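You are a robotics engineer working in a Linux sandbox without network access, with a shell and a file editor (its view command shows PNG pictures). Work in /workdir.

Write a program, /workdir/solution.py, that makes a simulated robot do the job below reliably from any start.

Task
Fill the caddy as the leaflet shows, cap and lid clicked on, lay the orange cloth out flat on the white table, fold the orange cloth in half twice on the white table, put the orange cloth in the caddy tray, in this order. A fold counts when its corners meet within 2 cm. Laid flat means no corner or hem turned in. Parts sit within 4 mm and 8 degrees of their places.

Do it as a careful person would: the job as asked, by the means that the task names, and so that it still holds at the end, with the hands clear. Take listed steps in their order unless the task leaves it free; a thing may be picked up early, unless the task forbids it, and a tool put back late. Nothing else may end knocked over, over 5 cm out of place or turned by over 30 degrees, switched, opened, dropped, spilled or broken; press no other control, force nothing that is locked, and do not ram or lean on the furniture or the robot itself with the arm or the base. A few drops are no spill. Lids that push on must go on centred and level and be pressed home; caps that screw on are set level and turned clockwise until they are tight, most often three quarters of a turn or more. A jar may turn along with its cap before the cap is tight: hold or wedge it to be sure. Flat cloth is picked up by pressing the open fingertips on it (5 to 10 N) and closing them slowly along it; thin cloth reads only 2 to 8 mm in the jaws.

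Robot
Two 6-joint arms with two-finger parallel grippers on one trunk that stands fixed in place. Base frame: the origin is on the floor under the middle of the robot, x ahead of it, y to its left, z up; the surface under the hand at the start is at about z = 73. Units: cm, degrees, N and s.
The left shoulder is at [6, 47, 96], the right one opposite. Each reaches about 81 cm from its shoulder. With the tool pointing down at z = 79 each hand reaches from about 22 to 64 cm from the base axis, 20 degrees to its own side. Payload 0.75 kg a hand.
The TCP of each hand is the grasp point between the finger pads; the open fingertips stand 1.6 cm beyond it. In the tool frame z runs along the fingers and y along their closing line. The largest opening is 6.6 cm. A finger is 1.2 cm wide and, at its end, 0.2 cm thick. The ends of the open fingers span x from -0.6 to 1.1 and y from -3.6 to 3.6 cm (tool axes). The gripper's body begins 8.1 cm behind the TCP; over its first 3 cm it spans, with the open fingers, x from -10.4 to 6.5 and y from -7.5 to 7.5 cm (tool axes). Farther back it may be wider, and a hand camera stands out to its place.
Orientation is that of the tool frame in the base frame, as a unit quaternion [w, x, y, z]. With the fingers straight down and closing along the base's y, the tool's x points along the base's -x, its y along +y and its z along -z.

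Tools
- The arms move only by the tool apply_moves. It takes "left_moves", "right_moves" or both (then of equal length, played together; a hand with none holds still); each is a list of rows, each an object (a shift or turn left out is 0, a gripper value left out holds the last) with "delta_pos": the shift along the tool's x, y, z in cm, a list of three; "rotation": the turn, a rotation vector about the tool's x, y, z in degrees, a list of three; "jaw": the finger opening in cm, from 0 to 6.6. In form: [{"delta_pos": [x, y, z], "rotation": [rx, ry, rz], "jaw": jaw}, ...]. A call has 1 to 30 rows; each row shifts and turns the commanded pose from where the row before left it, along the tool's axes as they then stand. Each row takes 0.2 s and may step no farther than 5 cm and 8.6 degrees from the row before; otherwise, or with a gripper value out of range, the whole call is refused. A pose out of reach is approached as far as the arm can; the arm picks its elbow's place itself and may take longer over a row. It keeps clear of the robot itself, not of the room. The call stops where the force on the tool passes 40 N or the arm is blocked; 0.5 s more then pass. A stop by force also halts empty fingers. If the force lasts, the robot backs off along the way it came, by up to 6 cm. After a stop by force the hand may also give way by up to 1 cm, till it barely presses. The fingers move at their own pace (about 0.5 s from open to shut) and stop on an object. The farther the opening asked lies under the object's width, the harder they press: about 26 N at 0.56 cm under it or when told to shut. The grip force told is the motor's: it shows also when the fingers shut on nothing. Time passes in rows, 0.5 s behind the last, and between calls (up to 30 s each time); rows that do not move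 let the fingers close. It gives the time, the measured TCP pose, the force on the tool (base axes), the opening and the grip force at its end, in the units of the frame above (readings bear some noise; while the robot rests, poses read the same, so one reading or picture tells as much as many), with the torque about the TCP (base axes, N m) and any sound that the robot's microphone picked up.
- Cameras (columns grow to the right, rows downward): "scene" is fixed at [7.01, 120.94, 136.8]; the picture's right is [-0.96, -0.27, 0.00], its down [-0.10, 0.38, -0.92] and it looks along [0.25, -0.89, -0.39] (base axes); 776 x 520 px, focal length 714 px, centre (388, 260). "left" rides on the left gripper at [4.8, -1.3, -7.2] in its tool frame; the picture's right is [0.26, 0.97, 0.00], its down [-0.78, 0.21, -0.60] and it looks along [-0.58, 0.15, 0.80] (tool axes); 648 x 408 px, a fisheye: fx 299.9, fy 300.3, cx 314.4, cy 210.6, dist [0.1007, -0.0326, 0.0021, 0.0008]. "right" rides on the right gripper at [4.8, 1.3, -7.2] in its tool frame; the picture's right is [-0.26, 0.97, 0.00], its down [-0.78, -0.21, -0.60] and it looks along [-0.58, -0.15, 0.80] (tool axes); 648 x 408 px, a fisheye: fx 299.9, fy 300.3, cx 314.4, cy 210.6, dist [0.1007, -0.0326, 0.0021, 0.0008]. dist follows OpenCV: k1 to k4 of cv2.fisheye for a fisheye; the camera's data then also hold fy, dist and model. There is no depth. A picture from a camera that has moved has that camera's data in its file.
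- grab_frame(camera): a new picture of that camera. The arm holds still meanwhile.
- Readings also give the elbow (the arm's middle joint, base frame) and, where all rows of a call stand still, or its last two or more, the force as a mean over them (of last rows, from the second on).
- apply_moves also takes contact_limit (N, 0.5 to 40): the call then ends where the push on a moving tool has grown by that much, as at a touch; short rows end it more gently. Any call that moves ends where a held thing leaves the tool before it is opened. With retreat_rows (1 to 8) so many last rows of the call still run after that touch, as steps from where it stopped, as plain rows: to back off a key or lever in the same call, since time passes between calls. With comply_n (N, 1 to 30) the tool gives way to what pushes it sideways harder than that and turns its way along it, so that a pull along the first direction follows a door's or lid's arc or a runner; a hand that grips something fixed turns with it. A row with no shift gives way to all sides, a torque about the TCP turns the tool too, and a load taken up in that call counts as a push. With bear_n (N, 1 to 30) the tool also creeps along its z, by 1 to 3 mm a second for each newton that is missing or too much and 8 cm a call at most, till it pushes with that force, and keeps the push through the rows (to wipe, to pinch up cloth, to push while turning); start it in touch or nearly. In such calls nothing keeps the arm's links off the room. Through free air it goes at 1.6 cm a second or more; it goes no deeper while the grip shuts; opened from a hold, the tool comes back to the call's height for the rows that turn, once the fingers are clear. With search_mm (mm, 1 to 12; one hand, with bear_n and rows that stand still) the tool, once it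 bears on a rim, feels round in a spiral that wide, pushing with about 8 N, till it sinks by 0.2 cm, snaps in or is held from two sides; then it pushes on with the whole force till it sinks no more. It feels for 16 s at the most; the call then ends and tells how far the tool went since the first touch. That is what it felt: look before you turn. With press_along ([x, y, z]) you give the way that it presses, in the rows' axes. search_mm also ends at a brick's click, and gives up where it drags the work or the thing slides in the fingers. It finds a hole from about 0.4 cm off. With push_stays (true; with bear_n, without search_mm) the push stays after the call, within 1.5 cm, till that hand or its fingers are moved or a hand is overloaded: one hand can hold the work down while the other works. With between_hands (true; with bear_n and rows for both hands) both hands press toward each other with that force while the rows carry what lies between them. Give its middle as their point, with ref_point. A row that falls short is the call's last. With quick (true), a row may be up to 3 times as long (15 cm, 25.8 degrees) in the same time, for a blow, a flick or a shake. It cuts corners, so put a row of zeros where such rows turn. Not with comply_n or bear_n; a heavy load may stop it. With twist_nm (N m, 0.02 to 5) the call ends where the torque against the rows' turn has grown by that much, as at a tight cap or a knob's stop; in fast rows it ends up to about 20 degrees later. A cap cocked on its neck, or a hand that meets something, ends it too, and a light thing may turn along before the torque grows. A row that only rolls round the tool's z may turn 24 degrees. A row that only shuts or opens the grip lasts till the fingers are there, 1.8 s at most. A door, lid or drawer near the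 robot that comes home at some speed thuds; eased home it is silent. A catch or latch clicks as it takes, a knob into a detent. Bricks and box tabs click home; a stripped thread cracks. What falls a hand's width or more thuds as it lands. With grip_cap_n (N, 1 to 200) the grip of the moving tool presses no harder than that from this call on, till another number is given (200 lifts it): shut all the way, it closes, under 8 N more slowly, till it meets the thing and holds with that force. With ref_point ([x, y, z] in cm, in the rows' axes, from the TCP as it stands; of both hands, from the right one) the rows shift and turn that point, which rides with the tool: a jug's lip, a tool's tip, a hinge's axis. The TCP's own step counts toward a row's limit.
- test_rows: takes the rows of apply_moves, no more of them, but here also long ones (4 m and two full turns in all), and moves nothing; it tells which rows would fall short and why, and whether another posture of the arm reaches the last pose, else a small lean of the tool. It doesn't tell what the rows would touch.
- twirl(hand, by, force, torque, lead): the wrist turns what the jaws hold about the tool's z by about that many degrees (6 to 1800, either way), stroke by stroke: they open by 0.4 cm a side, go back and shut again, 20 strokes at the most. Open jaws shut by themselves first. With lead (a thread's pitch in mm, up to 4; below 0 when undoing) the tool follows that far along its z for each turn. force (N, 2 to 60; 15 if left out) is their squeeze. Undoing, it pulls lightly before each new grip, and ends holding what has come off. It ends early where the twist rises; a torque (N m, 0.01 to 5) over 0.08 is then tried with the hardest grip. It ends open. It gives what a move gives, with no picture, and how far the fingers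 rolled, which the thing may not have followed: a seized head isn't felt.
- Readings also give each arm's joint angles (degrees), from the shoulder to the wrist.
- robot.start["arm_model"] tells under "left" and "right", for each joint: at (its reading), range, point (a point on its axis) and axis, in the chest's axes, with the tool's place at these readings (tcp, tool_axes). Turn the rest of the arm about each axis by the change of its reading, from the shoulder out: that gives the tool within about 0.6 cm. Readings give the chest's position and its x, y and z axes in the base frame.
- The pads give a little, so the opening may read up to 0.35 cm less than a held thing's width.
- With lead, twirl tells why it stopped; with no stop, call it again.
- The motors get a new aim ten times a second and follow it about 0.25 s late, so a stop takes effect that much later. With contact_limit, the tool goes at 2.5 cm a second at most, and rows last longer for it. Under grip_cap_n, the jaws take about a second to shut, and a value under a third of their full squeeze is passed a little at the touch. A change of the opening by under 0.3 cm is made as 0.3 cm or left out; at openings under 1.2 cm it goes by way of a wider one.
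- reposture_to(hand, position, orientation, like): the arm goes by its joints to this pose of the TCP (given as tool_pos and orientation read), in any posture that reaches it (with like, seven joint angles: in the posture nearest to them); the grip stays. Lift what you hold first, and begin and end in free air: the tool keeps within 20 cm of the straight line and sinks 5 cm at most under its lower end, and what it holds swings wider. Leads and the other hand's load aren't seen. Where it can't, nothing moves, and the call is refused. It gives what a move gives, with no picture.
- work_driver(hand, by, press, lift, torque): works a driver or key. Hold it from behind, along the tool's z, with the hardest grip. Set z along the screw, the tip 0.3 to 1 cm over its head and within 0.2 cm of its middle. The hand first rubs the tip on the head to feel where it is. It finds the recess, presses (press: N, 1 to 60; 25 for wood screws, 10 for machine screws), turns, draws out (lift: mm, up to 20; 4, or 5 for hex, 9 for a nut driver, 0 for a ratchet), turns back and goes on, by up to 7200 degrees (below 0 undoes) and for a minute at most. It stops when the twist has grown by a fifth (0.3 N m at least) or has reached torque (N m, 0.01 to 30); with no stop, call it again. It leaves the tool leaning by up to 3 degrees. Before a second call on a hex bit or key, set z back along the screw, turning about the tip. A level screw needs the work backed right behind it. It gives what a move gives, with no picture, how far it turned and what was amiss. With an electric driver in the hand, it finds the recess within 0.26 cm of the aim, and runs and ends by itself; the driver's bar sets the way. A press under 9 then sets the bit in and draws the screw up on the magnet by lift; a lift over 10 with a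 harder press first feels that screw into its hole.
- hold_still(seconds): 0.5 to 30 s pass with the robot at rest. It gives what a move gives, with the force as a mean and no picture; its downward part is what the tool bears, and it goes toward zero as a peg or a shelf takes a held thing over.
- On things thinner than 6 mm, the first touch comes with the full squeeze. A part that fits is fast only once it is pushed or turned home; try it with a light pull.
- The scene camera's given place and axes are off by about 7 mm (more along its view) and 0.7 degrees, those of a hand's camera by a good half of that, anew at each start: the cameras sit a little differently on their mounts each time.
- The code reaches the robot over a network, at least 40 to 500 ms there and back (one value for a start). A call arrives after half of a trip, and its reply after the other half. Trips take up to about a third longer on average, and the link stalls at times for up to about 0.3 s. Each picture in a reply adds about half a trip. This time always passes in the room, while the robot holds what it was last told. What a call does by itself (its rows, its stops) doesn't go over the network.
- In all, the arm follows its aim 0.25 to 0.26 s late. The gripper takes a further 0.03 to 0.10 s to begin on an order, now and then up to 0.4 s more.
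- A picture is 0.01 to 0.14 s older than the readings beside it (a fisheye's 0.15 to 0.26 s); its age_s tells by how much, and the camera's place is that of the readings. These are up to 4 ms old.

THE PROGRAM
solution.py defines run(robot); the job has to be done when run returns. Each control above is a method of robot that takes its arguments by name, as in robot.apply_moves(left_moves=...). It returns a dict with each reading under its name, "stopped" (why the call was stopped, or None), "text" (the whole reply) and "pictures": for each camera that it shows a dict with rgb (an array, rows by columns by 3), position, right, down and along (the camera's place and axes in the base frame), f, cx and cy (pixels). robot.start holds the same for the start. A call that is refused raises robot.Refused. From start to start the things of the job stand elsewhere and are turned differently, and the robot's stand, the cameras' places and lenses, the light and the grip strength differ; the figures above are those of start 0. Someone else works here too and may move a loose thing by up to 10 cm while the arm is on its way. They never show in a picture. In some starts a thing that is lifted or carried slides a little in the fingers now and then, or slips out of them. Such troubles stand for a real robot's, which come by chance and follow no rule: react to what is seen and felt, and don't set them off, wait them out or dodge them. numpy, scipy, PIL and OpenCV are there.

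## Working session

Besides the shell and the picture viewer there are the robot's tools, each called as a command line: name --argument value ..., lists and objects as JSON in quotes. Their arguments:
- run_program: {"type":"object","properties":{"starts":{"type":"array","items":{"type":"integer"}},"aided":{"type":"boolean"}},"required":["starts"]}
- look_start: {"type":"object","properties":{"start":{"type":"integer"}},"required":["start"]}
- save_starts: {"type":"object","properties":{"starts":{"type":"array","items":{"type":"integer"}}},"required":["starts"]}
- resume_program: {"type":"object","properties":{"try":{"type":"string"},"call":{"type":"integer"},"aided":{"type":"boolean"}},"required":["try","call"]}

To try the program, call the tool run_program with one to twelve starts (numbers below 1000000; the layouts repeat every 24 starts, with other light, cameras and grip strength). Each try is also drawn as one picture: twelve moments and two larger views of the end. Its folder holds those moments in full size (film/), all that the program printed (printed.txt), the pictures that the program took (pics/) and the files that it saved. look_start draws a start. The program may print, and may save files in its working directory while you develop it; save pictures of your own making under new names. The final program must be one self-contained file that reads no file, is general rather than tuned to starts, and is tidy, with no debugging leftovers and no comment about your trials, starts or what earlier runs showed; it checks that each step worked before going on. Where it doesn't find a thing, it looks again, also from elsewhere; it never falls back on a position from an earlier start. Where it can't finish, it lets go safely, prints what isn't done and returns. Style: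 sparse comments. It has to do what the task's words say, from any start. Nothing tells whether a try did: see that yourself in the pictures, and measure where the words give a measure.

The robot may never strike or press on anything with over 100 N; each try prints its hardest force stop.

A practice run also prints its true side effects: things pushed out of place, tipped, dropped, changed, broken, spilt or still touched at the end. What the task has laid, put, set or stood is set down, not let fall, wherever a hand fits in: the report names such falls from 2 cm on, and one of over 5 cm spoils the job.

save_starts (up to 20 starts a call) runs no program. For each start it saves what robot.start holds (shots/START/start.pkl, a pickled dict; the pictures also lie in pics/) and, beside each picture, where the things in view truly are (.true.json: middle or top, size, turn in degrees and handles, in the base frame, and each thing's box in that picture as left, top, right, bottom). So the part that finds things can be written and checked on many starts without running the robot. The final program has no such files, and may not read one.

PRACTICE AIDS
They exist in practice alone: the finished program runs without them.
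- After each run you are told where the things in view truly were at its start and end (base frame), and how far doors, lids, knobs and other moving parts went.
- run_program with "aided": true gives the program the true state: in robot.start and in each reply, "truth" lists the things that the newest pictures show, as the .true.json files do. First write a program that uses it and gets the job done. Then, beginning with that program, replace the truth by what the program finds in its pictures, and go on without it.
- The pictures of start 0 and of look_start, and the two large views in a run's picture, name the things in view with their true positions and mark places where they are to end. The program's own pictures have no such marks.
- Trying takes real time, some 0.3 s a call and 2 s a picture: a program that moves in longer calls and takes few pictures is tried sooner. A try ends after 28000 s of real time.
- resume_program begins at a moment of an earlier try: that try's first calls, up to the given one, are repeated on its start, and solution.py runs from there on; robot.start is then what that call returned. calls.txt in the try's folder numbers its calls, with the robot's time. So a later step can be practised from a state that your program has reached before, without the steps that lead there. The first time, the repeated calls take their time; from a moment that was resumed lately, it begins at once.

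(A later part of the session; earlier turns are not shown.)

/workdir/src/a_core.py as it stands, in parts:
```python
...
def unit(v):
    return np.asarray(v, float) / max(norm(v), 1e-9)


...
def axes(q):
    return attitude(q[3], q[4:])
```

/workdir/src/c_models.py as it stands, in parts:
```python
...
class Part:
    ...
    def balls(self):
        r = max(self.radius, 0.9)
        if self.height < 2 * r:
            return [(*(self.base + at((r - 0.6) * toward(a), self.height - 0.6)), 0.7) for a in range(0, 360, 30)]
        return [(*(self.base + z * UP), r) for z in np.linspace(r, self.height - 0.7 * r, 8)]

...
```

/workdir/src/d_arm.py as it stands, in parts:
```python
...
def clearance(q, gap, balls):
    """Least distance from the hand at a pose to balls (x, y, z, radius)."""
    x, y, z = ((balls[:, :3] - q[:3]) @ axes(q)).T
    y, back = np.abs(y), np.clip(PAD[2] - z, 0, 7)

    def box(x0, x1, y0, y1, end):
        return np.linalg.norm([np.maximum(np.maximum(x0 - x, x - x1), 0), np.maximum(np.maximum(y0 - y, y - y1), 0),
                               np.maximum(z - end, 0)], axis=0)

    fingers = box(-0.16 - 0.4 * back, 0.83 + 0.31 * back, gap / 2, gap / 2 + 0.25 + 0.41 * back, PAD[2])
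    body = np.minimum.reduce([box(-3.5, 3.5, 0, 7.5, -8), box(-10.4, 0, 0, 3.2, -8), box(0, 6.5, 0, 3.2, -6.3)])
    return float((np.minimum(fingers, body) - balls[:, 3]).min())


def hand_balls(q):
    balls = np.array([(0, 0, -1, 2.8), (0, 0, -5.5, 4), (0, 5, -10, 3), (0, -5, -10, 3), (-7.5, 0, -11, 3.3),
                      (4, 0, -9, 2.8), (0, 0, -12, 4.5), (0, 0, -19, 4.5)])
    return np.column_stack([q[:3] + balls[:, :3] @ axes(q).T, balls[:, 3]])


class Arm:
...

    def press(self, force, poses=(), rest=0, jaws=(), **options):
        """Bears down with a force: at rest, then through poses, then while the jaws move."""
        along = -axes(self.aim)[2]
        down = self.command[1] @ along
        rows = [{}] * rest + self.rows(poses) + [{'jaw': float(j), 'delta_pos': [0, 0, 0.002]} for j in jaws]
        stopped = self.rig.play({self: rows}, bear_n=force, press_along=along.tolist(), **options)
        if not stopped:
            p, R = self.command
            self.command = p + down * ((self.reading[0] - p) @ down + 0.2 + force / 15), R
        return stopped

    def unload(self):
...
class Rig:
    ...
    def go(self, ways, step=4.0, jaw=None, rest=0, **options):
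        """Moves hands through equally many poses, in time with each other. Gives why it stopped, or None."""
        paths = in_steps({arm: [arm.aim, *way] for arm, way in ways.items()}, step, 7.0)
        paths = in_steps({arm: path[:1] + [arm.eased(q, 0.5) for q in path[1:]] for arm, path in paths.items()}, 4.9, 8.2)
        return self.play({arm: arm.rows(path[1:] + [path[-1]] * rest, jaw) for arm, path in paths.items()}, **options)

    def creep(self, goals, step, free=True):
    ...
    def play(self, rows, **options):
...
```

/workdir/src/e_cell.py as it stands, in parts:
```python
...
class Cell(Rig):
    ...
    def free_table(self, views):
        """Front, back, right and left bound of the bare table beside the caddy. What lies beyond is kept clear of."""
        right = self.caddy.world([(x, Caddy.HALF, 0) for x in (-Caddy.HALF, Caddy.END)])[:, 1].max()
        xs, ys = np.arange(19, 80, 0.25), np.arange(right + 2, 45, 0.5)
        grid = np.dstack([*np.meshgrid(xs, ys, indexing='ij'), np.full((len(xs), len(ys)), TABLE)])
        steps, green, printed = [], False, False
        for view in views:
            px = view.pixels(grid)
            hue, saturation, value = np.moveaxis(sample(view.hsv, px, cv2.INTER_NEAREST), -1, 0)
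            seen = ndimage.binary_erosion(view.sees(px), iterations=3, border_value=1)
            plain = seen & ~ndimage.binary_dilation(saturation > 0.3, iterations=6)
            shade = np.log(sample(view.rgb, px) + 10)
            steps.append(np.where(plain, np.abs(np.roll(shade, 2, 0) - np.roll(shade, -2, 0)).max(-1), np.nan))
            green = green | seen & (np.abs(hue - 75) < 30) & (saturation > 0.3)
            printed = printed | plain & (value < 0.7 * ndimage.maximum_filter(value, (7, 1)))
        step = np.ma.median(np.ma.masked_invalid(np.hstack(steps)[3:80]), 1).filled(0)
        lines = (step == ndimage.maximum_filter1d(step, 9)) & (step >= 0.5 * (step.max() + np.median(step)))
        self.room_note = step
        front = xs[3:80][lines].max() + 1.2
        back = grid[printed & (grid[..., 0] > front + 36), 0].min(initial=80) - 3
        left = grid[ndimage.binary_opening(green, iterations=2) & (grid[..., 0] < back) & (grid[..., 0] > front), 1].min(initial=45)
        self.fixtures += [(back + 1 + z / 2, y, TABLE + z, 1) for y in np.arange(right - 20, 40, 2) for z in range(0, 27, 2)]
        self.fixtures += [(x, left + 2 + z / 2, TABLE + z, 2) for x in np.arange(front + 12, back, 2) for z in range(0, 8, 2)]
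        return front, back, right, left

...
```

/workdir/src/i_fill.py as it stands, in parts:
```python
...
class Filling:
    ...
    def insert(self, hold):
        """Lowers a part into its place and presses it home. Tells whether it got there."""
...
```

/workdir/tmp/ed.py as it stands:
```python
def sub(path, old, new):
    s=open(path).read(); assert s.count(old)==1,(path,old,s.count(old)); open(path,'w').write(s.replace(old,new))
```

View /workdir/tmp/m.png

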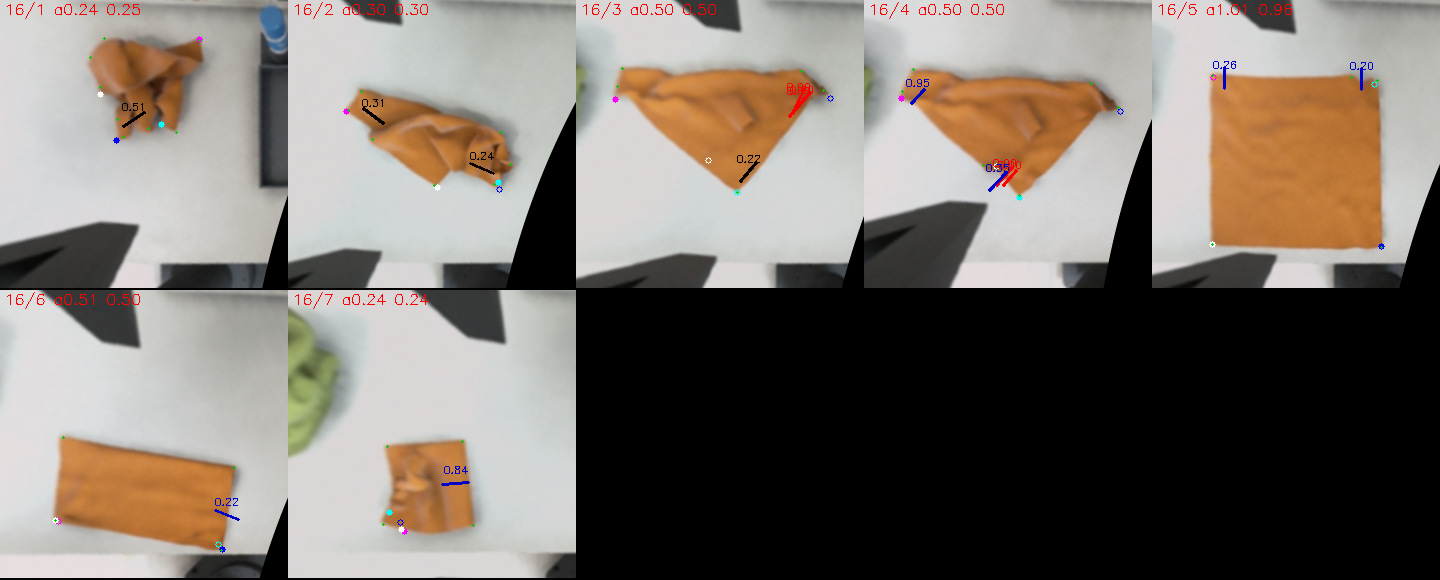

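```bash
cd /workdir; cp -r src src_bak10; cat > tmp/e1.py <<'EOF'
import sys; sys.path.insert(0,'/workdir/tmp')
from ed import sub
P='/workdir/src/d_arm.py'
sub(P,'''    """Least distance from the hand at a pose to balls (x, y, z, radius)."""
    x, y, z = ((balls[:, :3] - q[:3]) @ axes(q)).T
''','''    """Least distance from the hand at a pose to balls (x, y, z, radius), or to each of several sets of them."""
    x, y, z = np.moveaxis((balls[..., :3] - q[:3]) @ axes(q), -1, 0)
''')
sub(P,'''    body = np.minimum.reduce([box(-3.5, 3.5, 0, 7.5, -8), box(-10.4, 0, 0, 3.2, -8), box(0, 6.5, 0, 3.2, -6.3)])
    return float((np.minimum(fingers, body) - balls[:, 3]).min())
''','''    body = [box(-3.5, 3.5, 0, 7.5, -8), box(-10.4, 0, 0, 3.2, -8), box(-12, 0, 0, 3.2, -9), box(0, 6.5, 0, 3.2, -6.3)]
    return (np.minimum.reduce([fingers, *body]) - balls[..., 3]).min(-1)


def sunk(balls, *depths):
    """Balls as a hand meets them from several heights."""
    return np.vstack([balls - (0, 0, depth, 0) for depth in depths])
''')
sub(P,'''(0, -5, -10, 3), (-7.5, 0, -11, 3.3),
                      (4, 0, -9, 2.8),''','''(0, -5, -10, 3), (-8.8, 0, -11.8, 3.3),
                      (4, 0, -9, 2.8),''')
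sub(P,'''    def press(self, force, poses=(), rest=0, jaws=(), **options):
        """Bears down with a force: at rest, then through poses, then while the jaws move."""
        along = -axes(self.aim)[2]
        down = self.command[1] @ along
        rows = [{}] * rest + self.rows(poses) + [{'jaw': float(j), 'delta_pos': [0, 0, 0.002]} for j in jaws]
        stopped = self.rig.play({self: rows}, bear_n=force, press_along=along.tolist(), **options)
        if not stopped:
            p, R = self.command
            self.command = p + down * ((self.reading[0] - p) @ down + 0.2 + force / 15), R
        return stopped
''','''    def press(self, force, rest, **options):
        return self.rig.press({self: [{}] * rest}, force, **options)
''')
sub(P,'''        return self.play({arm: arm.rows(path[1:] + [path[-1]] * rest, jaw) for arm, path in paths.items()}, **options)
''','''        jaws = jaw if isinstance(jaw, dict) else dict.fromkeys(ways, jaw)
        return self.play({arm: arm.rows(path[1:] + [path[-1]] * rest, jaws[arm]) for arm, path in paths.items()}, **options)

    def press(self, rows, force, **options):
        """Plays rows while the hands bear down with a force."""
        along = unit(sum(-axes(arm.aim)[2] for arm in rows))
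        stopped = self.play(rows, bear_n=force, press_along=along.tolist(), **options)
        for arm in () if stopped else rows:
            p, R = arm.command
            arm.command = p + R @ along * ((arm.reading[0] - p) @ R @ along + 0.2 + force / 15), R
        return stopped
''')
P='/workdir/src/e_cell.py'
sub(P,'''        left = grid[ndimage.binary_opening(green, iterations=2) & (grid[..., 0] < back) & (grid[..., 0] > front), 1].min(initial=45)
''','''        labels, _ = ndimage.label(ndimage.binary_opening(green, iterations=2) & (grid[..., 0] < back) & (grid[..., 0] > front))
        large = (labels > 0) & (np.bincount(labels.ravel())[labels] > 200) & (grid[..., 1] > right + 20)
        left = grid[large, 1].min(initial=45)
''')
EOF
python tmp/e1.py; grep -n "press(" src/*.py; grep -n "sunk" src/i_fill.py | head -3; sed -i 's/\bsunk\b/short/g' src/i_fill.py; grep -n "short" src/i_fill.py
```

```text
src/d_arm.py:209:    def press(self, force, rest, **options):
src/d_arm.py:210:        return self.rig.press({self: [{}] * rest}, force, **options)
src/d_arm.py:264:    def press(self, rows, force, **options):
src/g_cloth.py:152:            arm.press(grip.FORCE + attempt, rest=4)
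src/g_cloth.py:155:                if not arm.press(grip.FORCE + attempt, jaws=np.r_[np.linspace(arm.gap, 0, int(arm.gap / 0.45) + 2)[1:], 0, 0]):
src/i_fill.py:230:                if not arm.press(9, rest=4, search_mm=3 + attempt // 2):
src/i_fill.py:265:            arm.press(28, rest=5)
198:        sunk = max(depth - 1.3, 0.1)
204:            return self.off(hold)[2] < sunk + 0.45 and norm(self.off(hold)[:2]) < 0.9 and hold.kept()
227:            arm.creep(above(sunk), 0.3, False)
198:        short = max(depth - 1.3, 0.1)
204:            return self.off(hold)[2] < short + 0.45 and norm(self.off(hold)[:2]) < 0.9 and hold.kept()
227:            arm.creep(above(short), 0.3, False)
```

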